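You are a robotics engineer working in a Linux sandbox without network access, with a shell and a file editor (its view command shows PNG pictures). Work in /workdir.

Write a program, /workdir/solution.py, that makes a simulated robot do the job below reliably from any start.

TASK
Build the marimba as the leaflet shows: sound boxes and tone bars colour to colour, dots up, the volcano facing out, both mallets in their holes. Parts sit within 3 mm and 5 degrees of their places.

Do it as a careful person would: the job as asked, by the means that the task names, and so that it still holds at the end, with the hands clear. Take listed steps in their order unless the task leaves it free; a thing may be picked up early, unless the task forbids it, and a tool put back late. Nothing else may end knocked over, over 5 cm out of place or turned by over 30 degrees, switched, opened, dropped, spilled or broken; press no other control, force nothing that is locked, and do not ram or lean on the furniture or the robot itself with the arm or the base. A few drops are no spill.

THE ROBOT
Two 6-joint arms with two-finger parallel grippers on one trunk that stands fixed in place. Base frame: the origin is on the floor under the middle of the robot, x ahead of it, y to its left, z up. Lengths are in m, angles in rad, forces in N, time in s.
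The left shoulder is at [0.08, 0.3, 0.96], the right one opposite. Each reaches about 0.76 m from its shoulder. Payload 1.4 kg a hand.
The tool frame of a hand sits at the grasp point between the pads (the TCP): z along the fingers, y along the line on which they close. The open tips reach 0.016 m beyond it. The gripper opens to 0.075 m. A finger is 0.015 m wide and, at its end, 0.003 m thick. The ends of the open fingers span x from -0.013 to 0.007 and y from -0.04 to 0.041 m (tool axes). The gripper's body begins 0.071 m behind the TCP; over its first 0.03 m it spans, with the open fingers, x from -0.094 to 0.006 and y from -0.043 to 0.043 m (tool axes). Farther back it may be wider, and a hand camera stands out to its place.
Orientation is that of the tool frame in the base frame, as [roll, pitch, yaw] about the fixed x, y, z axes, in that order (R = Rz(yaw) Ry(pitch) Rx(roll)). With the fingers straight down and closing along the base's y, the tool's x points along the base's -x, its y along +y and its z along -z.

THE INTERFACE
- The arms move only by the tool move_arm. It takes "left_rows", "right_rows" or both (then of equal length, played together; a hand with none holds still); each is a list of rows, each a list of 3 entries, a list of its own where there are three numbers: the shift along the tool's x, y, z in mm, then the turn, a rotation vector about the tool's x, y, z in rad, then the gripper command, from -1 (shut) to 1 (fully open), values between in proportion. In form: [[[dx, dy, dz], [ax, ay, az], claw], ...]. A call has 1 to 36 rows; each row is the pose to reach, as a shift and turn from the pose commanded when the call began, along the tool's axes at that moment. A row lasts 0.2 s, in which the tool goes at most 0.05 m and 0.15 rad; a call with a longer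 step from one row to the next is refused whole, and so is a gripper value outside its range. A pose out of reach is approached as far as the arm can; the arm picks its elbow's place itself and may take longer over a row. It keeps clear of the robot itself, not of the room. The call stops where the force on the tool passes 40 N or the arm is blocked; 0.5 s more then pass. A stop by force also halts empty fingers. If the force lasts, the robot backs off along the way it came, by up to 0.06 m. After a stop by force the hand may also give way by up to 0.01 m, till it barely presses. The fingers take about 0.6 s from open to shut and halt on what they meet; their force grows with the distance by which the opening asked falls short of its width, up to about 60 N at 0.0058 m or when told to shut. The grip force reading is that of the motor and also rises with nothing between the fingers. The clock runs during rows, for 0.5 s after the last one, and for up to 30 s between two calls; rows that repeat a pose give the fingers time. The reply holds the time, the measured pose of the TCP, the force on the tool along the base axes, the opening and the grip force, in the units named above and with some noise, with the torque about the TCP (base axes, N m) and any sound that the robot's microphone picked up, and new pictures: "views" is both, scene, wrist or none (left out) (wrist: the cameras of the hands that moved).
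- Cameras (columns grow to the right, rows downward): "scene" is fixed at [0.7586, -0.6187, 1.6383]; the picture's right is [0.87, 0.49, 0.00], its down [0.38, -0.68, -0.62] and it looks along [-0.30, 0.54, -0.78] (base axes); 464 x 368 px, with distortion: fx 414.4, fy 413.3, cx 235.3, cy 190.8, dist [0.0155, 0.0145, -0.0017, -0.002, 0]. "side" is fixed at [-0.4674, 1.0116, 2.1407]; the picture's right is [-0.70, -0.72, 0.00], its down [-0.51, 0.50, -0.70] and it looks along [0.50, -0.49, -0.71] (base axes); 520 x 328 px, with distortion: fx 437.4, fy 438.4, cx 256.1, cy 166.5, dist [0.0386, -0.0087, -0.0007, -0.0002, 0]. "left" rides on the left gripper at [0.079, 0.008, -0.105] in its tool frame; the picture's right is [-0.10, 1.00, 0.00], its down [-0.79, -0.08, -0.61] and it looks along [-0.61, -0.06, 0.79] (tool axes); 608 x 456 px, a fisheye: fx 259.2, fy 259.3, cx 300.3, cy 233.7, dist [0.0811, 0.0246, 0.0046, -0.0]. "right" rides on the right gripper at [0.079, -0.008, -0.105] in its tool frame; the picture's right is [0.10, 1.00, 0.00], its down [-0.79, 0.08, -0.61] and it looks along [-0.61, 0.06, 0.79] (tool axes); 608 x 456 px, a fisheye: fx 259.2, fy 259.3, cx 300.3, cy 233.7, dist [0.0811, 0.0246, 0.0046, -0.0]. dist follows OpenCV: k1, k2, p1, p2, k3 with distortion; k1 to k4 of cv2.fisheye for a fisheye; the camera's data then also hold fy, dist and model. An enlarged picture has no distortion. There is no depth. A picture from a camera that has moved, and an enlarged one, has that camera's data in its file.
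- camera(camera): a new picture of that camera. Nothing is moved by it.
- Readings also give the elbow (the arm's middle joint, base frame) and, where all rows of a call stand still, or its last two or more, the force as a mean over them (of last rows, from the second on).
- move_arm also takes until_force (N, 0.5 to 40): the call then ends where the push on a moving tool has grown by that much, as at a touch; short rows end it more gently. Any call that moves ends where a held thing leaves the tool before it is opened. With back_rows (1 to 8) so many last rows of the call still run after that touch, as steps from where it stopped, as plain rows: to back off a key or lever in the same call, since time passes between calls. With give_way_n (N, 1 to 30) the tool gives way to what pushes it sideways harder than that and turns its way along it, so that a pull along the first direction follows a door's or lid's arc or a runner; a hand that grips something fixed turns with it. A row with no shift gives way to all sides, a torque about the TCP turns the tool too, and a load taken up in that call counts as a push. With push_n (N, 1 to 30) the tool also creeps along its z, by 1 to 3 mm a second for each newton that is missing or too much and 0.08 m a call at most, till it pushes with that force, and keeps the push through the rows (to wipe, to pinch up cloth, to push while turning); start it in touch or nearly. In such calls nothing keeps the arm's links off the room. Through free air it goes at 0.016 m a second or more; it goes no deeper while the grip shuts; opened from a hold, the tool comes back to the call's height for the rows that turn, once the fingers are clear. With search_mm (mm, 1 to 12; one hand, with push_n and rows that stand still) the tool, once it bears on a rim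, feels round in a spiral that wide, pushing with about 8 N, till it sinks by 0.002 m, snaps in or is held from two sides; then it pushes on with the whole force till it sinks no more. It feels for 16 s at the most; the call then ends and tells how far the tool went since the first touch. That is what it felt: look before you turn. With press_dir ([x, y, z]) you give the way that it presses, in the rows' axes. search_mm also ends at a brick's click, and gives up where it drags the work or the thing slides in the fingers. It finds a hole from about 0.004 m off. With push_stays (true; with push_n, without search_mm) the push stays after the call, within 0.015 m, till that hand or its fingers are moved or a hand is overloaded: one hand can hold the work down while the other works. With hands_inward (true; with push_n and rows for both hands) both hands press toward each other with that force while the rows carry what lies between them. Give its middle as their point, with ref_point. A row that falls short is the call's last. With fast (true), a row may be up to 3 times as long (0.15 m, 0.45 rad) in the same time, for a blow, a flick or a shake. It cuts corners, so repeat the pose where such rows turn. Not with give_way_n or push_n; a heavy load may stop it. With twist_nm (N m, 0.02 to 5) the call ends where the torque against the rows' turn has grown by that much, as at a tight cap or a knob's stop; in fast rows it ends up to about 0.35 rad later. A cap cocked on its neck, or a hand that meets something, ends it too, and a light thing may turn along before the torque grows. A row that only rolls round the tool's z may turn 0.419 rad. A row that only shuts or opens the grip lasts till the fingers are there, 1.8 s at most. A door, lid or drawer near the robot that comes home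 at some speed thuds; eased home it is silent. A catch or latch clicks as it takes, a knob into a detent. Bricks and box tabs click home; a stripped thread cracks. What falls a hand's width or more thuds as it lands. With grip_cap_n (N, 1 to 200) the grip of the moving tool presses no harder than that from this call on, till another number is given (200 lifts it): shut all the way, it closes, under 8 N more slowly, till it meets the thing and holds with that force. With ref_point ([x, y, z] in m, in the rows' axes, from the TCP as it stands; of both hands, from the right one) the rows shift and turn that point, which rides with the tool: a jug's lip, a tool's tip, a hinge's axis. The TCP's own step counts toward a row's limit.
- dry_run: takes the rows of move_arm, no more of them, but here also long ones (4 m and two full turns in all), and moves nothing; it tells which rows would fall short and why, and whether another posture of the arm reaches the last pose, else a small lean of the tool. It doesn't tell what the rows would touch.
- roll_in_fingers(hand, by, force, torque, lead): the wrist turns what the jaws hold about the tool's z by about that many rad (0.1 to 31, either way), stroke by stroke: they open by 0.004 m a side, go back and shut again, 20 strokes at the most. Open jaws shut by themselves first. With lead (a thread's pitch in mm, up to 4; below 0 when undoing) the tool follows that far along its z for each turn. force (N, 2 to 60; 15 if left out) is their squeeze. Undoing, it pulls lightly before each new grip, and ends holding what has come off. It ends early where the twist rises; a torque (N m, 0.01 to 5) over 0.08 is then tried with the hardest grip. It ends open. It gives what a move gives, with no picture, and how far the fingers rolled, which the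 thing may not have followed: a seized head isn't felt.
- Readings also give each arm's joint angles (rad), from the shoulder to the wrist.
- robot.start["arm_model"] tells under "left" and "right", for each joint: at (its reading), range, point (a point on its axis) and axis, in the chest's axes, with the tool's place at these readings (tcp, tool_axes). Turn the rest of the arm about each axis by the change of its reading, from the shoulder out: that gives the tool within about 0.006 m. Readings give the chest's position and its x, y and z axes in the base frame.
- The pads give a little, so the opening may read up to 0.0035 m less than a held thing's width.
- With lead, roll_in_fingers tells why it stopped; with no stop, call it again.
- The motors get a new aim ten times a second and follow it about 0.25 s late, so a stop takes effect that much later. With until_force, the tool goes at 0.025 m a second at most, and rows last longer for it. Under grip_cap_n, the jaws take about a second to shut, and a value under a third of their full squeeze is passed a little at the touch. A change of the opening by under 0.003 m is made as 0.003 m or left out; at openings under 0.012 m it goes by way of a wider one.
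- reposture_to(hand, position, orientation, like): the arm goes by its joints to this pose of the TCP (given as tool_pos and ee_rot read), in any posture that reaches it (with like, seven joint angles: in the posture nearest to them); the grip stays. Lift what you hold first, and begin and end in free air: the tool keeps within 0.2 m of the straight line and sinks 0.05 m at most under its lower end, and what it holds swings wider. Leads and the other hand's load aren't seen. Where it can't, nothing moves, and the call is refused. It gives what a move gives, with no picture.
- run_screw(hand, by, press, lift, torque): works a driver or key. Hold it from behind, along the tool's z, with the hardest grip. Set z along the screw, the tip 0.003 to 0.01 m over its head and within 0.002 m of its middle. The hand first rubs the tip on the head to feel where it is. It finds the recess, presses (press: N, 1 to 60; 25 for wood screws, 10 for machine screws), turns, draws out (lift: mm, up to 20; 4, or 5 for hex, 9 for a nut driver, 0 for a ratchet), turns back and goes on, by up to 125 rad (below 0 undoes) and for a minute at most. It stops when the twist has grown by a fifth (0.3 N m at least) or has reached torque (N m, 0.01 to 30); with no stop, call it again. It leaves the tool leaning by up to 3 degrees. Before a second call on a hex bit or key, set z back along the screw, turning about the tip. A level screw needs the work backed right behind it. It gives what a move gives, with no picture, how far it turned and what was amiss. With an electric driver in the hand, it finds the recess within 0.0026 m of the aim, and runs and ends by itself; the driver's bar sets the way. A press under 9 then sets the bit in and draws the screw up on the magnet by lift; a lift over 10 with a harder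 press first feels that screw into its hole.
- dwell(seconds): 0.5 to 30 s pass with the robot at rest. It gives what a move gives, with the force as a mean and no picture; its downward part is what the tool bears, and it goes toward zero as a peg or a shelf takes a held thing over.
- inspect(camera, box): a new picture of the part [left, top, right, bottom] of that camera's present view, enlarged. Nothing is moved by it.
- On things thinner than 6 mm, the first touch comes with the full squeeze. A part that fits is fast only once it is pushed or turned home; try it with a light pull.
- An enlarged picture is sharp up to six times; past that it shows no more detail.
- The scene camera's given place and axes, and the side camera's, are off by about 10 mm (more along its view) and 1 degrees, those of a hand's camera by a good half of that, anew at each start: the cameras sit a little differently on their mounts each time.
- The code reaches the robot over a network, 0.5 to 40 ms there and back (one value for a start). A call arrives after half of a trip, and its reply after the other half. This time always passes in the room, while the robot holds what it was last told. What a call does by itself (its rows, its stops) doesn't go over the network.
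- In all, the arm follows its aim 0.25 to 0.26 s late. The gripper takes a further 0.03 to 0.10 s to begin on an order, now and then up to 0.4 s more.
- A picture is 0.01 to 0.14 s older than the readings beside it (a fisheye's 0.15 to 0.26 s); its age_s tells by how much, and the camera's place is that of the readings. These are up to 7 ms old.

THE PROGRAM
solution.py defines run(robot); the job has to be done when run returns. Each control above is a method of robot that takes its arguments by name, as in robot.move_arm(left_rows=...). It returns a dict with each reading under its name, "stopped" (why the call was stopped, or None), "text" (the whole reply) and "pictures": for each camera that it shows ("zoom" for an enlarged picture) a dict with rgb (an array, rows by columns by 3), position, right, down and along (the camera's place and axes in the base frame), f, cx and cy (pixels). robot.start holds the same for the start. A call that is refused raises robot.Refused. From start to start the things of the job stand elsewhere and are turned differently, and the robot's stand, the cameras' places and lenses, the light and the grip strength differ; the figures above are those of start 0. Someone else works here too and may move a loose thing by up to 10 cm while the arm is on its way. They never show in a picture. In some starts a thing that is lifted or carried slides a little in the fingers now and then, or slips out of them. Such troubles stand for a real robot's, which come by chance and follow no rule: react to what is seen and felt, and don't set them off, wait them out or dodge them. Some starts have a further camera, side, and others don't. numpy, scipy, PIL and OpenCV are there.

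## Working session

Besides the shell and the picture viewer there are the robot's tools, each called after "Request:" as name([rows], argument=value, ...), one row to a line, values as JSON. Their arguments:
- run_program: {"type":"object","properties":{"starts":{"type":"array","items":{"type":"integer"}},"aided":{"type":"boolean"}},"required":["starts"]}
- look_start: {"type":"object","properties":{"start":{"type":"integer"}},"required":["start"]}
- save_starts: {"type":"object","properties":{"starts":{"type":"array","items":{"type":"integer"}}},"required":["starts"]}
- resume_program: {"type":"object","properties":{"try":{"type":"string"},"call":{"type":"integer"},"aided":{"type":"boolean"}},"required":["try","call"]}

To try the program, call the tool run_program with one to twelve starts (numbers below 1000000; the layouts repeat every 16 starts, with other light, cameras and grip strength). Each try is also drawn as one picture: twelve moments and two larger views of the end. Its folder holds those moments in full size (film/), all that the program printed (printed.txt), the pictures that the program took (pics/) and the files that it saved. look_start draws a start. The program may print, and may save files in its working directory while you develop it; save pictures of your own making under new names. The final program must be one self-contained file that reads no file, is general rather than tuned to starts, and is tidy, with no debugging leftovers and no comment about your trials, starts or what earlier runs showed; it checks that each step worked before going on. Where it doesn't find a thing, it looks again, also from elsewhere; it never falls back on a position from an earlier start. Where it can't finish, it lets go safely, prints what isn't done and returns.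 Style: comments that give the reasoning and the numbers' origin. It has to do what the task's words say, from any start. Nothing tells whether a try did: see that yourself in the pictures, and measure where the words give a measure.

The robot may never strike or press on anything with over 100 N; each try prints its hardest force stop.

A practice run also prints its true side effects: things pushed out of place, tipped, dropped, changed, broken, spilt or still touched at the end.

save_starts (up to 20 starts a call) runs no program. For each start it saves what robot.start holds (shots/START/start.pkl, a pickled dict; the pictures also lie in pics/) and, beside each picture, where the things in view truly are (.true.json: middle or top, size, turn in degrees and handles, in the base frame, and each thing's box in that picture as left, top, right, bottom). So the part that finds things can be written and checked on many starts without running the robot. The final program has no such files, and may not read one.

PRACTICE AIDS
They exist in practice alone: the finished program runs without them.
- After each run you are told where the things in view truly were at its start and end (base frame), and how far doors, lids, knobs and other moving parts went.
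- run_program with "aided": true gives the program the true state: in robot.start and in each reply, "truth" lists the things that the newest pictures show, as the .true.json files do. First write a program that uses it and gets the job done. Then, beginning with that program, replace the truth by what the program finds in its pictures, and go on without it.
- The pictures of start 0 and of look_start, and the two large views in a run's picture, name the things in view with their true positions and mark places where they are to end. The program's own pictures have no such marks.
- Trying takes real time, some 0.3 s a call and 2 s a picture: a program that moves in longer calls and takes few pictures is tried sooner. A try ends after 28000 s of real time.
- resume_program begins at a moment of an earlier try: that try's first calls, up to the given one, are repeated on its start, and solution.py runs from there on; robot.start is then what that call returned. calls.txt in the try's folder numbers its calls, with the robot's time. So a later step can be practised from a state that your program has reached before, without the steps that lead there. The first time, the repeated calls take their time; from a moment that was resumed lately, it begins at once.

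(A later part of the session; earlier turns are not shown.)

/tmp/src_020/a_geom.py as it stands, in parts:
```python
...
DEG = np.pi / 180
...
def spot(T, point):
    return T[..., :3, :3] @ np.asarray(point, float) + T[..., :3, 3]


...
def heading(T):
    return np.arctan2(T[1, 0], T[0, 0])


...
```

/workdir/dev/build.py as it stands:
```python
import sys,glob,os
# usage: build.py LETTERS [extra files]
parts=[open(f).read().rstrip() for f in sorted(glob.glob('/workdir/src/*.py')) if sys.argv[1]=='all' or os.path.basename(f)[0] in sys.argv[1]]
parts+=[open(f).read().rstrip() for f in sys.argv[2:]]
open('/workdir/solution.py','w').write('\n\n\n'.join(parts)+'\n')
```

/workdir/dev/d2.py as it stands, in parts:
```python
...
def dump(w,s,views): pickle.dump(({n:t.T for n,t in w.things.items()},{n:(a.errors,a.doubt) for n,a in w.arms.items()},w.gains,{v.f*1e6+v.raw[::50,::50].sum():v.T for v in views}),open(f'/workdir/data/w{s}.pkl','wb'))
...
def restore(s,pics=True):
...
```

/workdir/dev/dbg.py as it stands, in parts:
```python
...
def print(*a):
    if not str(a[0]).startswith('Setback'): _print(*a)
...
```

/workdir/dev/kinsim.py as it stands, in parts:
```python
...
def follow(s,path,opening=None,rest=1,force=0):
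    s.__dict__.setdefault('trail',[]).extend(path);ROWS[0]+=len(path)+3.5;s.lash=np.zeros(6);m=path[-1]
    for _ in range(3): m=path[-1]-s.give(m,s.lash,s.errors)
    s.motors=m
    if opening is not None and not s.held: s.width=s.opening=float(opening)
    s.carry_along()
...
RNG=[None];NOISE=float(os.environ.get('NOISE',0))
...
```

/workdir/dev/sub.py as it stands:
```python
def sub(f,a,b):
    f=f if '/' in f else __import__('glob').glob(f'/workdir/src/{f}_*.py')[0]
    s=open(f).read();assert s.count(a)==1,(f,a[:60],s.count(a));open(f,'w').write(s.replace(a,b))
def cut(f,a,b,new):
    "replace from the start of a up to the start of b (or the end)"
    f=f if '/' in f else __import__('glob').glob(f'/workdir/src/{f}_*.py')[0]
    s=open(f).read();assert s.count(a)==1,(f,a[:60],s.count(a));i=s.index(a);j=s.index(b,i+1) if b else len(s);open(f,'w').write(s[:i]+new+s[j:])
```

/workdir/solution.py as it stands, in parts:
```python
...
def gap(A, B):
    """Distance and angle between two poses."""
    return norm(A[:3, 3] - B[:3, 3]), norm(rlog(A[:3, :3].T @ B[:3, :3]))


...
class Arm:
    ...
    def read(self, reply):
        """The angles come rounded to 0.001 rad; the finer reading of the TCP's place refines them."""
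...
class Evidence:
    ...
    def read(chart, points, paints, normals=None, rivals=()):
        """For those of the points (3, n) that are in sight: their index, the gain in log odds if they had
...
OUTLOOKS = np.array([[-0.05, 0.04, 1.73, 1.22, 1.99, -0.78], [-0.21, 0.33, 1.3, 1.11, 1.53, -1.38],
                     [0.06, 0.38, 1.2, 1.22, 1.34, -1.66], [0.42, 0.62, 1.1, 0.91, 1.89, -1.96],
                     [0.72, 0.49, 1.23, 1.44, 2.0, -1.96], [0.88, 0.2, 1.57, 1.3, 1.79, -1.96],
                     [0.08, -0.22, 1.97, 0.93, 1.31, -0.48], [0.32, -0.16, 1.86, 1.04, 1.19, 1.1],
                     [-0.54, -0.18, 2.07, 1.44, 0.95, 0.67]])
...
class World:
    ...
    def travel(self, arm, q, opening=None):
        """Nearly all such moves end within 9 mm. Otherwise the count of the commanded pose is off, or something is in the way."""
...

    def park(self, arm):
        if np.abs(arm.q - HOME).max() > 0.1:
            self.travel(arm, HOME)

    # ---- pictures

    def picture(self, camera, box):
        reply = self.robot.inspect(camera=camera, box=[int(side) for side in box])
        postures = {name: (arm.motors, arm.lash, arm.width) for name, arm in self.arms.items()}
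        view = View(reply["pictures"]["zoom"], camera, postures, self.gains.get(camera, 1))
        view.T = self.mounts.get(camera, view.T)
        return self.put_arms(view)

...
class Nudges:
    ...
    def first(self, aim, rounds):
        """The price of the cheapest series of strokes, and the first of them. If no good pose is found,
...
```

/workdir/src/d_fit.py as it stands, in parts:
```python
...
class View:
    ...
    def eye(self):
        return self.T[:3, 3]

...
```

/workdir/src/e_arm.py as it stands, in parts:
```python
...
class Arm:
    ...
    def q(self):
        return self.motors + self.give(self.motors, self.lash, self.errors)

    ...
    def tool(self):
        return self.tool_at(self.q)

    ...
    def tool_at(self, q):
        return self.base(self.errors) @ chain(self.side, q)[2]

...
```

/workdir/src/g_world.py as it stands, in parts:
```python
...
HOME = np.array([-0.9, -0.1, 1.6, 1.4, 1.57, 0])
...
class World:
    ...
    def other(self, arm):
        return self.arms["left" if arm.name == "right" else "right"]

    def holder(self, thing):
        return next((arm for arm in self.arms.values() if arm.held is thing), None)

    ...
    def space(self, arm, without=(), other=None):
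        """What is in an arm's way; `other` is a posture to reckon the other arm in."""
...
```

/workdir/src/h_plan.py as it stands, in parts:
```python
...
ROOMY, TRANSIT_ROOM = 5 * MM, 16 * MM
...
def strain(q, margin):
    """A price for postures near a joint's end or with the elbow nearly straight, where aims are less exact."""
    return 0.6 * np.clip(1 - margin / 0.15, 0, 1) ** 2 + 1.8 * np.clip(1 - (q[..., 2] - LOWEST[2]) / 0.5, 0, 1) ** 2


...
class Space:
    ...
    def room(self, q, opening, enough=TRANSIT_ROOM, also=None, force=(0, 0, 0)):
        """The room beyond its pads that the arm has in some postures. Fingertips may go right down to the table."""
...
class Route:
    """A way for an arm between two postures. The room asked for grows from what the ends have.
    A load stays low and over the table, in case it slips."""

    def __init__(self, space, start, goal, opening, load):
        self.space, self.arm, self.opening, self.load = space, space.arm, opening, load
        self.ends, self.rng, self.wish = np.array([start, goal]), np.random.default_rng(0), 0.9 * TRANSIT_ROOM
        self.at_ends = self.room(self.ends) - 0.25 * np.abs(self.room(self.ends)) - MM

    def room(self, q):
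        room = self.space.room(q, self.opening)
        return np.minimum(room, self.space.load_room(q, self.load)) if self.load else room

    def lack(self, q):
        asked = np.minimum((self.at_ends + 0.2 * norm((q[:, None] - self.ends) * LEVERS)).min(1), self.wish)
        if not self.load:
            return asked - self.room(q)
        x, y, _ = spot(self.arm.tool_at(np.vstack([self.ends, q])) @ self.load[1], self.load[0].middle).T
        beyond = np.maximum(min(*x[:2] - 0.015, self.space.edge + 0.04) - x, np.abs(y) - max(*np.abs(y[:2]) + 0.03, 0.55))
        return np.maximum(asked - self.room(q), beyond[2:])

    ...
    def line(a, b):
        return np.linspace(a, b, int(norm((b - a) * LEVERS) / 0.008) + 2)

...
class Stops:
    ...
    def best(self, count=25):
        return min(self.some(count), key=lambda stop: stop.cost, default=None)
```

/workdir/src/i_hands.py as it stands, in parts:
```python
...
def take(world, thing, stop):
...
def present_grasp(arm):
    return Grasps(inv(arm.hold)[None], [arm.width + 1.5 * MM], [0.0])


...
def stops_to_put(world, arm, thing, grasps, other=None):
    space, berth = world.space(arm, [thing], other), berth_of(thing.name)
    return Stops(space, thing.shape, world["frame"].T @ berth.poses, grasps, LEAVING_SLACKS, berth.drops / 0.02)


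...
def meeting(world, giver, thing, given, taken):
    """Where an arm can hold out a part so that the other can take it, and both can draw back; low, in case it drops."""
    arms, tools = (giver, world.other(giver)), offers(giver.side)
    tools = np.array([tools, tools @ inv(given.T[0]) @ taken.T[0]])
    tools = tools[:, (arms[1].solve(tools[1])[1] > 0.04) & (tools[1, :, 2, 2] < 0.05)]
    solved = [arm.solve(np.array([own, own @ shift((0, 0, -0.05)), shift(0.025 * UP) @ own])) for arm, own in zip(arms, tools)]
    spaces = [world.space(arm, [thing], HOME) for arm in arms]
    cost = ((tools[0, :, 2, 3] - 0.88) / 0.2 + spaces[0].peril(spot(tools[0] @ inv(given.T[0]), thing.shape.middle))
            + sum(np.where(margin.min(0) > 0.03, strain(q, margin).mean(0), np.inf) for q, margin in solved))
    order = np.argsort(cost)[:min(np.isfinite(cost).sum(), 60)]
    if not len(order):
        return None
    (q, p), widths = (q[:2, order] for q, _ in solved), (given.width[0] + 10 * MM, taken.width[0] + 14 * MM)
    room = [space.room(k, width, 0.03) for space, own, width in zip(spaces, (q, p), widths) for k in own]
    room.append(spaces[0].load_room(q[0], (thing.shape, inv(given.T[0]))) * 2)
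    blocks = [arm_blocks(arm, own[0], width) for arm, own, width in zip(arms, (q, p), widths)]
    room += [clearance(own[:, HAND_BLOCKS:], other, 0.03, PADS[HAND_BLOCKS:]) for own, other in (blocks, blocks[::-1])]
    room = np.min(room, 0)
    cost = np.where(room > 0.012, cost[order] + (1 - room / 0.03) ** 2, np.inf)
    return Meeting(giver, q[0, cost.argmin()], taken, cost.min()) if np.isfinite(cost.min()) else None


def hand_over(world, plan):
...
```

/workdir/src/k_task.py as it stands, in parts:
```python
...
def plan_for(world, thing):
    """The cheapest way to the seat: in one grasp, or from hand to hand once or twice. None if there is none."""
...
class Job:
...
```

```bash
cd /workdir/dev; export OMP_NUM_THREADS=1; cat > u7.py <<'E'
from kinsim import *
w,_=restore(4,False);job=Job(w.robot);job.world=w;RNG[0]=np.random.default_rng(0)
for a in w.arms.values(): a.follow([HOME],.075)
t=w['red box'];p=plan_for(w,t);print('edge',w['table'].T[0,3],'centre',t.centre,p.start.loaded_way,p.start.empty_way,p.start.room)
take(w,t,p.start);a=p.start.arm;print(t.centre,a.q)
p=plan_for(w,t);q=p.meetings[0].q;print(q,spot(a.tool_at(q)@a.hold,t.shape.middle))
r=Route(w.space(a),a.q,q,a.width,a.load);print(r.at_ends,r.room(r.ends),r.space.room(r.ends,a.width),r.lack(r.ends))
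L=r.line(a.q,q);print(np.round(r.lack(L)*1000));print(np.round(r.room(L)*1000))
E
python u7.py
```

```text
edge 0.30000000000000016 centre [ 0.62 -0.22  0.75] Way(direction=array([0., 0., 1.]), length=np.float64(0.02), narrow=np.float64(0.005), cost=np.float64(0.0)) Way(direction=array([-0.56, -0.3 ,  0.77]), length=np.float64(0.04), narrow=np.float64(0.025), cost=np.float64(0.0)) 0.004432939924299717Traceback (most recent call last):
  File "/workdir/dev/u7.py", line 5, in <module>
    take(w,t,p.start);a=p.start.arm;print(t.centre,a.q)
    ~~~~^^^^^^^^^^^^^
  File "/workdir/src/i_hands.py", line 31, in take
    TRACE('do', 'rake', thing, stop)
    ~~~~~^^^^^^^^^^^^^^^^^^^^^^^^^^^
  File "/workdir/dev/kinsim.py", line 11, in tr
    if not OUT[-1].startswith(('| '+n,'| ASIDE')): OUT.append(f'| RAKE {n} {p.arm.name[0].upper()}{p.cost:.1f}')
           ~~~^^^^
IndexError: list index out of range
```

```bash
cd /workdir/dev; export OMP_NUM_THREADS=1; sed -i "s/^t=w\['red box'\]/OUT.append('');t=w['red box']/" u7.py; cat >> u7.py <<'E'
hand_over(w,p.meetings[0]);a=w.holder(t);print('holder',a.name,t.centre,a.q)
p=plan_for(w,t);print(p.cost,len(p.meetings))
stop=stops_to_put(w,a,t,present_grasp(a)).best();print(stop.loaded_way,stop.room)
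E
python u7.py 2>&1 | tail -30
```

```text
edge 0.30000000000000016 centre [ 0.62 -0.22  0.75] Way(direction=array([0., 0., 1.]), length=np.float64(0.02), narrow=np.float64(0.005), cost=np.float64(0.0)) Way(direction=array([-0.56, -0.3 ,  0.77]), length=np.float64(0.04), narrow=np.float64(0.025), cost=np.float64(0.0)) 0.004432939924299717
[ 0.62 -0.22  0.77] [ 0.07  0.79  1.61  0.11  1.32 -0.31]
[ 1.16  0.66  2.   -0.43  2.65 -1.57] [0.43 0.04 0.91]
[0.01 0.01] [0.02 0.02] [0.02 0.02] [-0.01 -0.01]
[-5.  0.  7. 13. 18. 23. 28. 33. 37. 41. 45. 49. 52. 56. 59. 60. 60. 63. 67. 71. 75. 78. 76. 72. 69. 65. 61. 58. 54. 53. 56. 59. 56. 52. 48. 44. 40. 36. 33. 33. 37. 37.
 36. 33. 35. 37. 40. 43. 46. 48. 45. 42. 44. 47. 50. 51. 53. 53. 53. 51. 48. 46. 43. 41. 37. 35. 32. 27. 22. 17. 12.  7.  2. -2. -2. -2. -2. -3. -5.]
[ 16.  12.   7.   1.  -4.  -9. -14. -18. -23. -27. -31. -34. -38. -41. -44. -46. -46. -49. -53. -56. -60. -64. -62. -58. -54. -51. -47. -43. -39. -39. -42. -45. -41.
 -37. -33. -29. -25. -22. -19. -19. -22. -23. -22. -19. -20. -23. -26. -28. -31. -34. -31. -28. -30. -33. -35. -37. -38. -39. -38. -36. -34. -31. -29. -26. -23. -21.
 -17. -12.  -7.  -2.   3.   8.  13.  16.  16.  16.  16.  16.  16.]
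Traceback (most recent call last):
  File "/workdir/dev/u7.py", line 9, in <module>
    hand_over(w,p.meetings[0]);a=w.holder(t);print('holder',a.name,t.centre,a.q)
    ~~~~~~~~~^^^^^^^^^^^^^^^^^
  File "/workdir/src/i_hands.py", line 300, in hand_over
    world.park(giver)
    ~~~~~~~~~~^^^^^^^
  File "/workdir/src/g_world.py", line 159, in park
    self.travel(arm, HOME)
    ~~~~~~~~~~~^^^^^^^^^^^
  File "/workdir/src/g_world.py", line 129, in travel
    rows = Route(self.space(arm), arm.q, q, arm.width if arm.held else opening, arm.load).rows()
  File "/workdir/src/h_plan.py", line 275, in rows
    raise Setback(f"the {self.arm.name} arm has no clear way")
lib.Setback: the right arm has no clear way
```

```bash
cd /workdir/dev; export OMP_NUM_THREADS=1; cat > u7.py <<'E'
from kinsim import *
np.set_printoptions(precision=3,suppress=True,linewidth=200)
w,_=restore(4,False);job=Job(w.robot);job.world=w;RNG[0]=np.random.default_rng(0)
for a in w.arms.values(): a.follow([HOME],.075)
OUT.append('');t=w['red box'];p=plan_for(w,t)
take(w,t,p.start);a=p.start.arm
p=plan_for(w,t);q=p.meetings[0].q
_park=w.park
def park(arm):
    if not arm.held and w.other(arm).held and arm is a:
        sp=w.space(arm);print('q',arm.q,'lo',arm.lowest,'hi',arm.highest,'tool',arm.tool[:3,3],arm.tool[:3,2],'room',sp.room(arm.q[None],arm.width),'mate',w.other(arm).tool[:3,3],w.other(arm).tool[:3,2],w.other(arm).q)
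        for j in range(6):
            print(j,[np.round(sp.room(arm.q+np.outer(np.arange(1,9)*.04*s,np.eye(6)[j]),arm.width)*1000).astype(int).tolist() for s in (-1,1)])
        print(w['frame'].T[:3,3],heading(w['frame'].T)/DEG,w['rack'].T[:3,3])
        pickle.dump(([(n,x.T) for n,x in w.things.items()],{n:(b.q,b.width) for n,b in w.arms.items()}),open('/tmp/trap.pkl','wb'))
    _park(arm)
w.park=park
try: hand_over(w,p.meetings[0])
except Setback as e: print(e)
E
python u7.py 2>&1 | tail -30
```

```text
q [ 1.245  0.583  2.027 -0.268  2.715 -1.44 ] lo [-1.689 -1.452  0.474 -1.443  0.312 -1.957] hi [1.711 1.978 2.764 1.537 2.912 2.063] tool [0.369 0.04  0.924] [ 0.961  0.013 -0.278] room [0.016] mate [0.402 0.012 0.955] [-0.135 -0.442 -0.887] [ 0.645  0.536  1.244  1.199  1.111 -1.487]
0 [[0, -8, -13, -15, -20, -29, -26, -35], [16, 16, 16, 13, 2, -3, -10, -11]]
1 [[7, -3, -6, -8, -16, -7, -13, -16], [16, 16, 11, -3, -17, -28, -16, -75]]
2 [[16, 15, 15, 15, 16, 16, 15, 5], [16, 15, 14, 12, 11, 3, -5, -12]]
3 [[16, 14, 11, 10, 9, 8, 7, 7], [16, 16, 16, 15, 16, 16, 15, 15]]
4 [[16, 16, 16, 16, 16, 16, 15, 16], [12, 6, 3, 0, -2, -4, -6, -7]]
5 [[16, 16, 16, 15, 15, 14, 14, 14], [16, 14, 13, 13, 14, 12, 11, 11]]
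[0.571 0.077 0.74 ] -88.90986221885451 [0.376 0.064 0.74 ]
the right arm has no clear way
```

```bash
cd /workdir; PYTHONPATH=dev python - <<'E'
from sub import *
sub('h','self.ends, self.rng, self.wish = np.array([start, goal]), np.random.default_rng(0), 0.9 * TRANSIT_ROOM','self.ends, self.wish = np.array([start, goal]), 0.9 * TRANSIT_ROOM')
sub('h','''    A load stays low and over the table, in case it slips."""

''','''    A load stays low and over the table, in case it slips."""

    rng = np.random.default_rng(0)      # shared, so that a second search doesn't repeat the first

''')
sub('i','''            + sum(np.where(margin.min(0) > 0.03, strain(q, margin).mean(0), np.inf) for q, margin in solved))''',
'''            + sum(np.where(margin.min(0) > 0.03, strain(q, margin).mean(0) + 0.25 * (q[0, :, 4] - HOME[4]) ** 2, np.inf)
                  for q, margin in solved))''')
E
for r in runs/020_*; do grep -h "calls, real" $r/printed.txt; done; free -m; df -h /workdir | tail -1; du -sh runs; cd dev; OMP_NUM_THREADS=1 python kinsim.py 4
```

```text
1144 calls, real 4452s, in robot 3478s, cpu 850s, 351MB
626 calls, real 1989s, in robot 1756s, cpu 125s, 365MB
613 calls, real 2064s, in robot 1830s, cpu 125s, 359MB
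1302 calls, real 4302s, in robot 3919s, cpu 270s, 579MB
1004 calls, real 3454s, in robot 3135s, cpu 220s, 600MB
593 calls, real 2269s, in robot 1777s, cpu 370s, 378MB
1066 calls, real 3733s, in robot 3252s, cpu 366s, 541MB
1229 calls, real 4186s, in robot 3785s, cpu 300s, 714MB
               total        used        free      shared  buff/cache   available
Mem:            3984         369        3419          13         453        3615
Swap:              0           0           0
/dev/vda        252G  7.2G   75G   9% /
5.4G	runs
L4 seated 19 69s sim 1024s | redB R5.1 H !!the right arm has no clear way p3.2 !!the right arm has no clear way H H p0.3 | orangeB L5.1 H p1.0 | yellowB L6.4 H H p0.4 [inf] [inf,16.9,inf,29.1] | RAKE secondM L1.0 [9.7] | push* greenB L(-67,109) [5.8] | push* greenB L(-4,-16) lay | greenB L5.8 H H p0.4 | tealB R5.9 H H p0.6 ..[10.4] | drag purpleB L(2,-128) [6.1] | drag purpleB R(2,-86) | purpleB R4.6 p1.9 [10.6] | push stand L(65,-110) .[12.7] | push stand L(12,51) [9.4] | push stand L(-66,55) [3.8] | push stand L(-31,-22) ....| tealb L3.3 p2.1 .....
```

```bash
cd /workdir; PYTHONPATH=dev python - <<'E'
from sub import *
sub('g','''    def park(self, arm):
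        if np.abs(arm.q - HOME).max() > 0.1:
            self.travel(arm, HOME)
''','''    def park(self, arm):
        """After a handover the other hand may hem this one in, and then has to make way first."""
        if np.abs(arm.q - HOME).max() < 0.1:
            return
        try:
            self.travel(arm, HOME)
        except Setback:
            if gap(arm.tool, self.other(arm).tool)[0] > 0.25:
                raise
            self.travel(self.other(arm), OUTLOOKS[1])
            self.travel(arm, HOME)
''')
E
cd dev; OMP_NUM_THREADS=1 python kinsim.py 4; cd ..; python dev/build.py all dev/dbg.py; python -m pyflakes solution.py 2>/dev/null | head; python -c "import ast;ast.parse(open('solution.py').read())"
```

```text
L4 seated 19 63s sim 976s | redB R5.1 H p1.7 | orangeB L5.1 H p1.0 | yellowB L6.4 H H p0.4 [inf] [inf,16.9,inf,29.1] | RAKE secondM L1.0 [9.7] | push* greenB L(-67,109) [5.8] | push* greenB L(-4,-16) lay | greenB L5.8 H H p0.4 | tealB R5.9 H H p0.6 ..[10.4] | drag purpleB L(2,-128) [6.1] | drag purpleB R(2,-86) | purpleB R4.6 p1.9 [10.6] | push stand L(65,-110) .[12.7] | push stand L(12,51) [9.4] | push stand L(-66,55) [3.8] | push stand L(-31,-22) ....| tealb L3.3 p2.1 .....
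```

Request:
run_program(starts=[48,49,51,53,54,57,61,63])

```text
start 48: the program ran to its end; ended at 2427 s after 1435 calls; force stops 1, the hardest at 40 N; side effects: none; picture: runs/021_start48/film.png
truly, at the start (base frame, m): marimba frame middle [0.568, 0.109, 0.82], turned -90.0 degrees; red sound box middle [0.442, 0.026, 0.754], turned -82.0 degrees; red dotted tone bar middle [0.632, 0.498, 0.746], turned -11.0 degrees; orange sound box middle [0.445, 0.205, 0.758], turned -176.0 degrees; orange dotted tone bar middle [0.48, -0.294, 0.746], turned 5.0 degrees; yellow sound box middle [0.441, -0.065, 0.77], turned -86.0 degrees; yellow dotted tone bar middle [0.329, 0.492, 0.746], turned -3.0 degrees; green sound box middle [0.375, 0.285, 0.797], turned -90.0 degrees; green dotted tone bar middle [0.425, -0.272, 0.746], turned -1.0 degrees; teal sound box middle [0.707, 0.22, 0.754], turned -13.0 degrees; teal dotted tone bar middle [0.48, 0.519, 0.746], turned 7.0 degrees; blue sound box middle [0.633, -0.202, 0.754], turned 55.0 degrees; blue dotted tone bar middle [0.539, -0.33, 0.746], turned 178.0 degrees; purple sound box middle [0.319, 0.344, 0.754], turned -98.0 degrees; purple dotted tone bar middle [0.367, -0.362, 0.746], turned 0.0 degrees; pink sound box middle [0.375, 0.085, 0.783], turned -90.0 degrees
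truly, at the end (base frame, m): marimba frame middle [0.647, 0.121, 0.82], turned -87.0 degrees; red sound box middle [0.639, 0.292, 0.818], turned -87.0 degrees; red dotted tone bar middle [0.641, 0.286, 0.899], turned -80.0 degrees; orange sound box middle [0.641, 0.246, 0.821], turned 93.0 degrees; orange dotted tone bar middle [0.641, 0.246, 0.89], turned 93.0 degrees; yellow sound box middle [0.644, 0.2, 0.825], turned -87.0 degrees; yellow dotted tone bar middle [0.644, 0.2, 0.89], turned -87.0 degrees; green sound box middle [0.647, 0.156, 0.828], turned -87.0 degrees; green dotted tone bar middle [0.647, 0.154, 0.89], turned -87.0 degrees; teal sound box middle [0.65, 0.109, 0.832], turned 93.0 degrees; teal dotted tone bar middle [0.649, 0.108, 0.89], turned 93.0 degrees; blue sound box middle [0.653, 0.064, 0.835], turned 93.0 degrees; blue dotted tone bar middle [0.652, 0.062, 0.89], turned 93.0 degrees; purple sound box middle [0.656, 0.018, 0.839], turned 93.0 degrees; purple dotted tone bar middle [0.655, 0.017, 0.89], turned 94.0 degrees; pink sound box middle [0.658, -0.028, 0.842], turned -87.0 degrees
CAPPED, seated 18
1435 calls, real 4560s, in robot 3699s, cpu 652s, 497MB

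start 49: the program ran to its end; ended at 2013 s after 1181 calls; force stops 0; side effects: none; picture: runs/021_start49/film.png
truly, at the start (base frame, m): marimba frame middle [0.468, -0.041, 0.82], turned -90.0 degrees; red sound box middle [0.36, -0.104, 0.768], turned -67.0 degrees; red dotted tone bar middle [0.455, 0.32, 0.746], turned -178.0 degrees; orange sound box middle [0.275, 0.035, 0.804], turned -90.0 degrees; orange dotted tone bar middle [0.395, -0.403, 0.746], turned 9.0 degrees; yellow sound box middle [0.338, -0.274, 0.754], turned 74.0 degrees; yellow dotted tone bar middle [0.253, 0.359, 0.746], turned 0.0 degrees; green sound box middle [0.211, 0.163, 0.758], turned 0.0 degrees; green dotted tone bar middle [0.3, -0.443, 0.746], turned 170.0 degrees; teal sound box middle [0.383, 0.301, 0.754], turned -121.0 degrees; teal dotted tone bar middle [0.656, 0.076, 0.746], turned 156.0 degrees; blue sound box middle [0.633, -0.076, 0.754], turned 173.0 degrees; blue dotted tone bar middle [0.532, -0.408, 0.746], turned -114.0 degrees; purple sound box middle [0.216, -0.044, 0.779], turned -116.0 degrees; purple dotted tone bar middle [0.229, -0.466, 0.746], turned 4.0 degrees; pink sound box middle [0.345, -0.043, 0.754], turned 42.0 degrees
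truly, at the end (base frame, m): marimba frame middle [0.499, -0.148, 0.82], turned -103.0 degrees; red sound box middle [0.54, 0.019, 0.818], turned -103.0 degrees; red dotted tone bar middle [0.539, 0.02, 0.89], turned -103.0 degrees; orange sound box middle [0.529, -0.025, 0.821], turned 77.0 degrees; orange dotted tone bar middle [0.529, -0.024, 0.89], turned 77.0 degrees; yellow sound box middle [0.519, -0.07, 0.825], turned -103.0 degrees; yellow dotted tone bar middle [0.518, -0.069, 0.89], turned -103.0 degrees; green sound box middle [0.508, -0.114, 0.828], turned 77.0 degrees; green dotted tone bar middle [0.51, -0.114, 0.89], turned 77.0 degrees; teal sound box middle [0.498, -0.159, 0.832], turned 77.0 degrees; teal dotted tone bar middle [0.498, -0.159, 0.89], turned -103.0 degrees; blue sound box middle [0.488, -0.204, 0.835], turned 77.0 degrees; blue dotted tone bar middle [0.489, -0.204, 0.89], turned -103.0 degrees; purple sound box middle [0.478, -0.249, 0.839], turned -103.0 degrees; purple dotted tone bar middle [0.48, -0.249, 0.89], turned 77.0 degrees; pink sound box middle [0.468, -0.294, 0.842], turned 77.0 degrees
The marimba is built.
1181 calls, real 3890s, in robot 2930s, cpu 729s, 699MB

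start 51: the program ran to its end; ended at 1708 s after 1003 calls; force stops 0; side effects: none; picture: runs/021_start51/film.png
truly, at the start (base frame, m): marimba frame middle [0.52, 0.101, 0.82], turned -90.0 degrees; red sound box middle [0.266, 0.24, 0.754], turned -94.0 degrees; red dotted tone bar middle [0.687, 0.306, 0.746], turned -1.0 degrees; orange sound box middle [0.269, 0.139, 0.797], turned 24.0 degrees; orange dotted tone bar middle [0.439, -0.272, 0.746], turned 6.0 degrees; yellow sound box middle [0.266, -0.087, 0.758], turned -10.0 degrees; yellow dotted tone bar middle [0.284, 0.512, 0.746], turned -1.0 degrees; green sound box middle [0.391, 0.311, 0.754], turned 70.0 degrees; green dotted tone bar middle [0.371, -0.23, 0.746], turned -7.0 degrees; teal sound box middle [0.257, 0.065, 0.754], turned 87.0 degrees; teal dotted tone bar middle [0.459, 0.482, 0.746], turned -9.0 degrees; blue sound box middle [0.388, -0.003, 0.754], turned 60.0 degrees; blue dotted tone bar middle [0.579, -0.346, 0.746], turned -48.0 degrees; purple sound box middle [0.391, 0.133, 0.754], turned -96.0 degrees; purple dotted tone bar middle [0.283, -0.225, 0.746], turned -2.0 degrees; pink sound box middle [0.344, 0.393, 0.758], turned 47.0 degrees
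truly, at the end (base frame, m): marimba frame middle [0.52, 0.101, 0.82], turned -90.0 degrees; red sound box middle [0.521, 0.274, 0.818], turned 91.0 degrees; red dotted tone bar middle [0.521, 0.273, 0.89], turned -88.0 degrees; orange sound box middle [0.521, 0.228, 0.821], turned 90.0 degrees; orange dotted tone bar middle [0.52, 0.228, 0.89], turned 91.0 degrees; yellow sound box middle [0.521, 0.181, 0.825], turned -90.0 degrees; yellow dotted tone bar middle [0.521, 0.182, 0.89], turned -90.0 degrees; green sound box middle [0.522, 0.135, 0.828], turned -90.0 degrees; green dotted tone bar middle [0.521, 0.136, 0.89], turned 91.0 degrees; teal sound box middle [0.522, 0.09, 0.832], turned 90.0 degrees; teal dotted tone bar middle [0.522, 0.09, 0.89], turned -90.0 degrees; blue sound box middle [0.522, 0.044, 0.835], turned 91.0 degrees; blue dotted tone bar middle [0.523, 0.044, 0.89], turned -90.0 degrees; purple sound box middle [0.523, -0.002, 0.839], turned -90.0 degrees; purple dotted tone bar middle [0.522, -0.003, 0.89], turned -90.0 degrees; pink sound box middle [0.523, -0.048, 0.842], turned -90.0 degrees
The marimba is built.
1003 calls, real 3025s, in robot 2427s, cpu 388s, 590MB

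start 53: the program ran to its end; ended at 1930 s after 1165 calls; force stops 0; side effects: none; picture: runs/021_start53/film.png
truly, at the start (base frame, m): marimba frame middle [0.487, 0.074, 0.82], turned -91.0 degrees; red sound box middle [0.275, -0.015, 0.808], turned -90.0 degrees; red dotted tone bar middle [0.455, 0.443, 0.746], turned 4.0 degrees; orange sound box middle [0.359, 0.101, 0.773], turned -154.0 degrees; orange dotted tone bar middle [0.432, -0.324, 0.746], turned 7.0 degrees; yellow sound box middle [0.193, -0.02, 0.768], turned 83.0 degrees; yellow dotted tone bar middle [0.26, 0.446, 0.746], turned -4.0 degrees; green sound box middle [0.275, 0.235, 0.797], turned -90.0 degrees; green dotted tone bar middle [0.338, -0.395, 0.746], turned -26.0 degrees; teal sound box middle [0.205, 0.058, 0.754], turned -96.0 degrees; teal dotted tone bar middle [0.391, 0.453, 0.746], turned -3.0 degrees; blue sound box middle [0.333, -0.224, 0.754], turned 50.0 degrees; blue dotted tone bar middle [0.535, -0.318, 0.746], turned -164.0 degrees; purple sound box middle [0.342, 0.154, 0.754], turned 83.0 degrees; purple dotted tone bar middle [0.235, -0.272, 0.746], turned -10.0 degrees; pink sound box middle [0.215, 0.234, 0.754], turned -124.0 degrees
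truly, at the end (base frame, m): marimba frame middle [0.539, 0.07, 0.82], turned -103.0 degrees; red sound box middle [0.581, 0.236, 0.818], turned 77.0 degrees; red dotted tone bar middle [0.579, 0.236, 0.89], turned -103.0 degrees; orange sound box middle [0.57, 0.191, 0.821], turned 77.0 degrees; orange dotted tone bar middle [0.569, 0.193, 0.89], turned 77.0 degrees; yellow sound box middle [0.558, 0.147, 0.825], turned -103.0 degrees; yellow dotted tone bar middle [0.559, 0.147, 0.89], turned -103.0 degrees; green sound box middle [0.549, 0.102, 0.828], turned 77.0 degrees; green dotted tone bar middle [0.548, 0.103, 0.89], turned -102.0 degrees; teal sound box middle [0.538, 0.057, 0.832], turned -103.0 degrees; teal dotted tone bar middle [0.538, 0.057, 0.89], turned -103.0 degrees; blue sound box middle [0.528, 0.014, 0.835], turned 77.0 degrees; blue dotted tone bar middle [0.527, 0.012, 0.89], turned -103.0 degrees; purple sound box middle [0.518, -0.032, 0.839], turned 77.0 degrees; purple dotted tone bar middle [0.517, -0.033, 0.89], turned -103.0 degrees; pink sound box middle [0.507, -0.077, 0.842], turned -103.0 degrees
The marimba is built.
1165 calls, real 3393s, in robot 2656s, cpu 515s, 703MB

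start 54: the program ran to its end; ended at 1680 s after 1018 calls; force stops 0; side effects: none; picture: runs/021_start54/film.png
truly, at the start (base frame, m): marimba frame middle [0.518, -0.041, 0.82], turned -90.0 degrees; red sound box middle [0.325, -0.115, 0.808], turned -90.0 degrees; red dotted tone bar middle [0.525, 0.356, 0.746], turned 21.0 degrees; orange sound box middle [0.325, 0.035, 0.804], turned -90.0 degrees; orange dotted tone bar middle [0.425, -0.403, 0.746], turned 3.0 degrees; yellow sound box middle [0.399, -0.189, 0.754], turned -96.0 degrees; yellow dotted tone bar middle [0.31, 0.381, 0.746], turned 0.0 degrees; green sound box middle [0.325, 0.135, 0.797], turned -90.0 degrees; green dotted tone bar middle [0.362, -0.418, 0.746], turned -3.0 degrees; teal sound box middle [0.679, -0.107, 0.754], turned 149.0 degrees; teal dotted tone bar middle [0.433, 0.364, 0.746], turned 6.0 degrees; blue sound box middle [0.391, 0.026, 0.754], turned -85.0 degrees; blue dotted tone bar middle [0.571, -0.508, 0.746], turned -161.0 degrees; purple sound box middle [0.254, 0.137, 0.754], turned -101.0 degrees; purple dotted tone bar middle [0.288, -0.379, 0.746], turned -9.0 degrees; pink sound box middle [0.325, -0.065, 0.783], turned -90.0 degrees
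truly, at the end (base frame, m): marimba frame middle [0.547, -0.03, 0.82], turned -99.0 degrees; red sound box middle [0.575, 0.14, 0.818], turned -99.0 degrees; red dotted tone bar middle [0.575, 0.14, 0.89], turned 81.0 degrees; orange sound box middle [0.568, 0.093, 0.821], turned -99.0 degrees; orange dotted tone bar middle [0.569, 0.093, 0.89], turned 81.0 degrees; yellow sound box middle [0.561, 0.048, 0.825], turned 81.0 degrees; yellow dotted tone bar middle [0.56, 0.048, 0.89], turned -99.0 degrees; green sound box middle [0.554, 0.003, 0.828], turned -99.0 degrees; green dotted tone bar middle [0.554, 0.004, 0.89], turned 81.0 degrees; teal sound box middle [0.547, -0.043, 0.832], turned -99.0 degrees; teal dotted tone bar middle [0.547, -0.042, 0.89], turned -99.0 degrees; blue sound box middle [0.541, -0.087, 0.835], turned -99.0 degrees; blue dotted tone bar middle [0.539, -0.089, 0.89], turned -99.0 degrees; purple sound box middle [0.533, -0.133, 0.839], turned 82.0 degrees; purple dotted tone bar middle [0.532, -0.134, 0.89], turned -99.0 degrees; pink sound box middle [0.527, -0.178, 0.842], turned -99.0 degrees
The marimba is built.
1018 calls, real 3070s, in robot 2408s, cpu 430s, 585MB

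start 57: the program ran to its end; ended at 2038 s after 1181 calls; force stops 0; side effects: none; picture: runs/021_start57/film.png
truly, at the start (base frame, m): marimba frame middle [0.518, -0.041, 0.82], turned -90.0 degrees; red sound box middle [0.403, -0.202, 0.754], turned 82.0 degrees; red dotted tone bar middle [0.487, 0.316, 0.746], turned 0.0 degrees; orange sound box middle [0.245, -0.026, 0.754], turned -86.0 degrees; orange dotted tone bar middle [0.427, -0.386, 0.746], turned -4.0 degrees; yellow sound box middle [0.539, -0.494, 0.754], turned -95.0 degrees; yellow dotted tone bar middle [0.289, 0.332, 0.746], turned -5.0 degrees; green sound box middle [0.263, -0.182, 0.754], turned 88.0 degrees; green dotted tone bar middle [0.358, -0.381, 0.746], turned 3.0 degrees; teal sound box middle [0.412, 0.011, 0.754], turned 135.0 degrees; teal dotted tone bar middle [0.435, 0.35, 0.746], turned -3.0 degrees; blue sound box middle [0.642, -0.128, 0.754], turned -61.0 degrees; blue dotted tone bar middle [0.572, -0.345, 0.746], turned -51.0 degrees; purple sound box middle [0.266, 0.193, 0.754], turned 100.0 degrees; purple dotted tone bar middle [0.299, -0.376, 0.746], turned -3.0 degrees; pink sound box middle [0.386, 0.163, 0.754], turned 82.0 degrees
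truly, at the end (base frame, m): marimba frame middle [0.491, -0.036, 0.82], turned -107.0 degrees; red sound box middle [0.543, 0.127, 0.818], turned 73.0 degrees; red dotted tone bar middle [0.542, 0.127, 0.89], turned 72.0 degrees; orange sound box middle [0.529, 0.084, 0.821], turned 73.0 degrees; orange dotted tone bar middle [0.529, 0.084, 0.89], turned 73.0 degrees; yellow sound box middle [0.515, 0.039, 0.825], turned -107.0 degrees; yellow dotted tone bar middle [0.515, 0.04, 0.89], turned -107.0 degrees; green sound box middle [0.502, -0.004, 0.828], turned 73.0 degrees; green dotted tone bar middle [0.502, -0.005, 0.89], turned -107.0 degrees; teal sound box middle [0.489, -0.049, 0.832], turned -107.0 degrees; teal dotted tone bar middle [0.488, -0.048, 0.89], turned -107.0 degrees; blue sound box middle [0.475, -0.092, 0.835], turned -107.0 degrees; blue dotted tone bar middle [0.475, -0.093, 0.89], turned -107.0 degrees; purple sound box middle [0.463, -0.136, 0.839], turned -107.0 degrees; purple dotted tone bar middle [0.461, -0.137, 0.89], turned -107.0 degrees; pink sound box middle [0.45, -0.18, 0.842], turned 73.0 degrees
The marimba is built.
1181 calls, real 3318s, in robot 2752s, cpu 391s, 705MB

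start 61: the program ran to its end; ended at 2298 s after 1487 calls; force stops 0; side effects: none; picture: runs/021_start61/film.png
truly, at the start (base frame, m): marimba frame middle [0.618, 0.009, 0.82], turned -90.0 degrees; red sound box middle [0.425, -0.065, 0.808], turned -90.0 degrees; red dotted tone bar middle [0.621, 0.376, 0.746], turned -4.0 degrees; orange sound box middle [0.364, -0.047, 0.758], turned 7.0 degrees; orange dotted tone bar middle [0.537, -0.408, 0.746], turned 0.0 degrees; yellow sound box middle [0.425, -0.165, 0.801], turned -90.0 degrees; yellow dotted tone bar middle [0.399, 0.409, 0.746], turned -178.0 degrees; green sound box middle [0.542, 0.3, 0.754], turned -127.0 degrees; green dotted tone bar middle [0.472, -0.392, 0.746], turned 8.0 degrees; teal sound box middle [0.482, -0.235, 0.758], turned 168.0 degrees; teal dotted tone bar middle [0.56, 0.457, 0.746], turned -172.0 degrees; blue sound box middle [0.487, 0.004, 0.754], turned 90.0 degrees; blue dotted tone bar middle [0.661, -0.456, 0.746], turned -162.0 degrees; purple sound box middle [0.776, 0.086, 0.754], turned -89.0 degrees; purple dotted tone bar middle [0.39, -0.355, 0.746], turned 170.0 degrees; pink sound box middle [0.499, -0.095, 0.754], turned -51.0 degrees
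truly, at the end (base frame, m): marimba frame middle [0.635, -0.108, 0.82], turned -85.0 degrees; red sound box middle [0.622, 0.063, 0.818], turned -83.0 degrees; red dotted tone bar middle [0.621, 0.064, 0.89], turned -85.0 degrees; orange sound box middle [0.626, 0.017, 0.821], turned -84.0 degrees; orange dotted tone bar middle [0.624, 0.018, 0.89], turned 95.0 degrees; yellow sound box middle [0.63, -0.028, 0.825], turned -84.0 degrees; yellow dotted tone bar middle [0.629, -0.029, 0.89], turned 95.0 degrees; green sound box middle [0.634, -0.073, 0.828], turned 95.0 degrees; green dotted tone bar middle [0.634, -0.074, 0.89], turned -86.0 degrees; teal sound box middle [0.638, -0.119, 0.832], turned 95.0 degrees; teal dotted tone bar middle [0.638, -0.119, 0.89], turned 95.0 degrees; blue sound box middle [0.642, -0.165, 0.835], turned -85.0 degrees; blue dotted tone bar middle [0.643, -0.166, 0.89], turned -85.0 degrees; purple sound box middle [0.647, -0.211, 0.839], turned -85.0 degrees; purple dotted tone bar middle [0.647, -0.212, 0.89], turned 95.0 degrees; pink sound box middle [0.651, -0.257, 0.842], turned -85.0 degrees
The marimba is built.
1487 calls, real 4026s, in robot 3471s, cpu 397s, 478MB

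start 63: the program ran to its end; ended at 1678 s after 1014 calls; force stops 0; side effects: none; picture: runs/021_start63/film.png
truly, at the start (base frame, m): marimba frame middle [0.468, 0.059, 0.82], turned -90.0 degrees; red sound box middle [0.275, -0.015, 0.808], turned -90.0 degrees; red dotted tone bar middle [0.479, 0.456, 0.746], turned 24.0 degrees; orange sound box middle [0.341, 0.289, 0.754], turned 84.0 degrees; orange dotted tone bar middle [0.523, -0.407, 0.746], turned -72.0 degrees; yellow sound box middle [0.353, -0.236, 0.754], turned -70.0 degrees; yellow dotted tone bar middle [0.322, 0.472, 0.746], turned -179.0 degrees; green sound box middle [0.213, 0.134, 0.754], turned 88.0 degrees; green dotted tone bar middle [0.287, -0.316, 0.746], turned 4.0 degrees; teal sound box middle [0.338, -0.022, 0.754], turned 66.0 degrees; teal dotted tone bar middle [0.371, 0.46, 0.746], turned 0.0 degrees; blue sound box middle [0.202, -0.166, 0.754], turned -79.0 degrees; blue dotted tone bar middle [0.538, -0.288, 0.746], turned -89.0 degrees; purple sound box middle [0.277, 0.329, 0.754], turned 139.0 degrees; purple dotted tone bar middle [0.219, -0.304, 0.746], turned -172.0 degrees; pink sound box middle [0.216, 0.064, 0.775], turned -83.0 degrees
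truly, at the end (base frame, m): marimba frame middle [0.468, 0.059, 0.82], turned -90.0 degrees; red sound box middle [0.471, 0.231, 0.818], turned 90.0 degrees; red dotted tone bar middle [0.47, 0.231, 0.89], turned -90.0 degrees; orange sound box middle [0.47, 0.186, 0.821], turned -90.0 degrees; orange dotted tone bar middle [0.469, 0.186, 0.89], turned 90.0 degrees; yellow sound box middle [0.47, 0.139, 0.825], turned -90.0 degrees; yellow dotted tone bar middle [0.47, 0.139, 0.89], turned 90.0 degrees; green sound box middle [0.47, 0.093, 0.828], turned -90.0 degrees; green dotted tone bar middle [0.469, 0.093, 0.89], turned -90.0 degrees; teal sound box middle [0.469, 0.047, 0.832], turned 90.0 degrees; teal dotted tone bar middle [0.469, 0.048, 0.89], turned -90.0 degrees; blue sound box middle [0.469, 0.001, 0.835], turned 91.0 degrees; blue dotted tone bar middle [0.469, 0.0, 0.89], turned -90.0 degrees; purple sound box middle [0.47, -0.045, 0.839], turned -90.0 degrees; purple dotted tone bar middle [0.469, -0.045, 0.89], turned -90.0 degrees; pink sound box middle [0.471, -0.091, 0.842], turned -90.0 degrees
The marimba is built.
1014 calls, real 2939s, in robot 2383s, cpu 366s, 714MB
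```

```bash
cd /workdir
for r in runs/021_*; do echo "== $r"; grep END $r/log.txt | cut -d' ' -f5- | sed -E 's/\| [a-zA-Z]+ [LR][0-9.]+h* (H )*p[0-9.]+ ?/./g' | cut -c1-1100; grep SETBACK $r/log.txt | sed -E 's/ t[0-9]+ r[0-9]+\] SETBACK//' | cut -c1-110 | tr '\n' ';'; echo; done; ls runs/021_start49/film
```

```text
== runs/021_start48
...| drag orangeB L(-0,86) | drag orangeB L(0,38) | drag orangeB L(0,38) | drag orangeB L(0,38) | drag orangeB L(0,106) ...| push purpleB R(2,16) .| push frame L(-0,-128) | RAKE secondM L1.0 | push* tealB L(3,86) | push* tealB L(-51,-8) | push* tealB L(20,65) lay .| RAKE secondM L2.2 | push* stand L(-85,14) lay !711 .| push stand L(66,-15) ...| push redb L(-67,13) .....| push firstM L(-24,9) !1154 .!1248 | push frame L(105,-13) | push frame L(-46,119) !1358 | push frame R(-1,128) | push secondM L(-30,81) !1435
[711 the left arm was stopped: stopped in row 15 (left hand): the held thing left the tool; the commanded pose;[1154 the first mallet hardly moved;[1248 the second mallet can't be reached;[1358 the frame hardly moved;[1435 the second mallet isn't where it should be;
== runs/021_start49
...| drag greenB L(3,106) !186 | push rack L(36,12) | greenB L5.2h !218 ...| push blueB R(-20,-126) | push blueB R(-22,-126) .| push frame R(106,-3) ...| orangeb R3.1h !611 .| yellowb L1.3 !668 .....| push frame L(-84,-96) | push tealb L(-25,29) | drag tealb L(13,105) !926 | drag tealb L(13,105) !949 | push tealb L(-28,25) | push tealb L(-33,20) | push tealb L(-36,11) | push tealb L(-37,7) .!1043 p2.4 !1056 H p0.9 ..
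[186 the left arm was stopped: out of reach;[218 from close by the green box lies otherwise;[611 from close by the orange bar lies otherwise;[668 the fingers don't get round the yellow bar;[926 the teal bar hardly moved;[949 the teal bar hardly moved;[1043 the frame isn't where it should be;[1056 the frame isn't where it should be;
== runs/021_start51
| redB R7.3h !63 ......| push rack R(-68,2) ....| yellowb L0.9 !592 ..| push redb L(-35,14) | push redb L(-51,11) | push redb L(-52,-1) .......!958 .
[63 a finger has landed on or beside the red box;[592 the fingers don't get round the yellow bar;[958 the second mallet hasn't gone home;
== runs/021_start53
...| push frame L(49,-19) | drag yellowB L(27,-27) | push frame L(35,-16) | drag yellowB R(18,-18) | drag yellowB R(15,-35) | push rack R(49,-18) .| blueB R2.6h !325 ..!415 H H p0.6 | drag tealB L(21,-47) | push rack R(36,-12) .| push rack L(9,-86) | pinkB L2.7h H !609 H p0.3 | push rack R(-36,78) .......!914 .| purpleb L7.1 !971 .| push purpleb R(37,-7) ..| secondM R1.2 !1100 .
[325 the blue box isn't where it should be;[415 the purple box can't be put in as it lies in the hand;[609 from close by the pink box lies otherwise;[914 the right arm was stopped: stopped in row 5 (right hand): the held thing left the tool; the commanded pos;[971 from close by the purple bar lies otherwise;[1100 the fingers don't get round the second mallet;
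== runs/021_start54
..| yellowB R5.2h !129 ....| RAKE secondM R1.0 | push* tealB R(-46,-119) | push* blueB R(10,106) | push* blueB R(32,20) lay | tealB R4.7h !373 .| push frame L(64,23) .| push stand L(-13,-50) | push stand L(-37,-7) ......| blueb R0.9 !799 .....
[129 the fingers don't get round the yellow box;[373 from close by the teal box lies otherwise;[799 the blue bar isn't where it should be;
== runs/021_start57
| redB R4.4h !62 | redB L6.6h !83 | redB R6.7h !110 | redB R6.9h !132 .....| pinkB L6.8hh !440 | pinkB L8.6hh !460 | drag pinkB L(1,86) .| push frame L(52,-0) | tealB L4.5h !567 .| push frame R(-85,13) | drag blueB R(-2,-128) ...!780 ..........
[62 the fingers don't get round the red box;[83 a finger has landed on or beside the red box;[110 the right arm was stopped: stopped in row 6 (right hand): the held thing left the tool; the commanded pos;[132 a finger has landed on or beside the red box;[440 a finger has landed on or beside the pink box;[460 a finger has landed on or beside the pink box;[567 a finger has landed on or beside the teal box;[780 the left arm was stopped: stopped in row 5 (left hand): the held thing left the tool; the commanded pose ;
== runs/021_start61
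.....| drag pinkB R(0,-68) | drag pinkB R(1,-128) .| push blueB R(2,-128) .| push frame L(1,-128) | RAKE secondM L1.0 | push* purpleB L(16,105) lay | RAKE secondM L3.0 | push* purpleB L(-1,26) | push* purpleB L(-84,20) lay | drag purpleB L(-128,-1) .| push stand L(-2,-86) | push stand L(11,128) !677 | push stand L(11,128) | push stand L(39,-34) ....| push redb L(-52,3) .| push stand L(26,-27) | push stand L(-31,-61) !1001 | push stand L(-28,-26) !1018 | push stand L(-28,-26) !1033 | push stand L(-28,-26) | push stand L(-27,-27) !1068 | push stand L(-27,-27) !1086 | push stand L(-27,-27) !1105 | push stand L(-27,27) | push stand L(-28,-26) !1142 | push stand L(4,26) | tealb L4.1h H !1175 H H p0.7 | push stand L(-27,-44) ..| push blueb R(-106,3) ...
[677 the stand isn't quite where it was;[1001 the stand hardly moved;[1018 the stand hardly moved;[1033 the stand hardly moved;[1068 the stand hardly moved;[1086 the stand hardly moved;[1105 the stand hardly moved;[1142 the stand hardly moved;[1175 the right hand can't get at the teal bar;
== runs/021_start63
...| push rack L(49,-18) ...| drag blueB R(26,-3) .| push rack R(-61,31) .| push stand L(23,-13) | push stand L(13,-9) .....!692 H H p0.4 ...| push pinkb L(38,0) ...
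[692 the green bar can't be put in as it lies in the hand;
00_0s.png
01_44s.png
02_122s.png
03_212s.png
04_307s.png
05_461s.png
06_631s.png
07_910s.png
08_1184s.png
09_1484s.png
10_1752s.png
11_2013s.png
```

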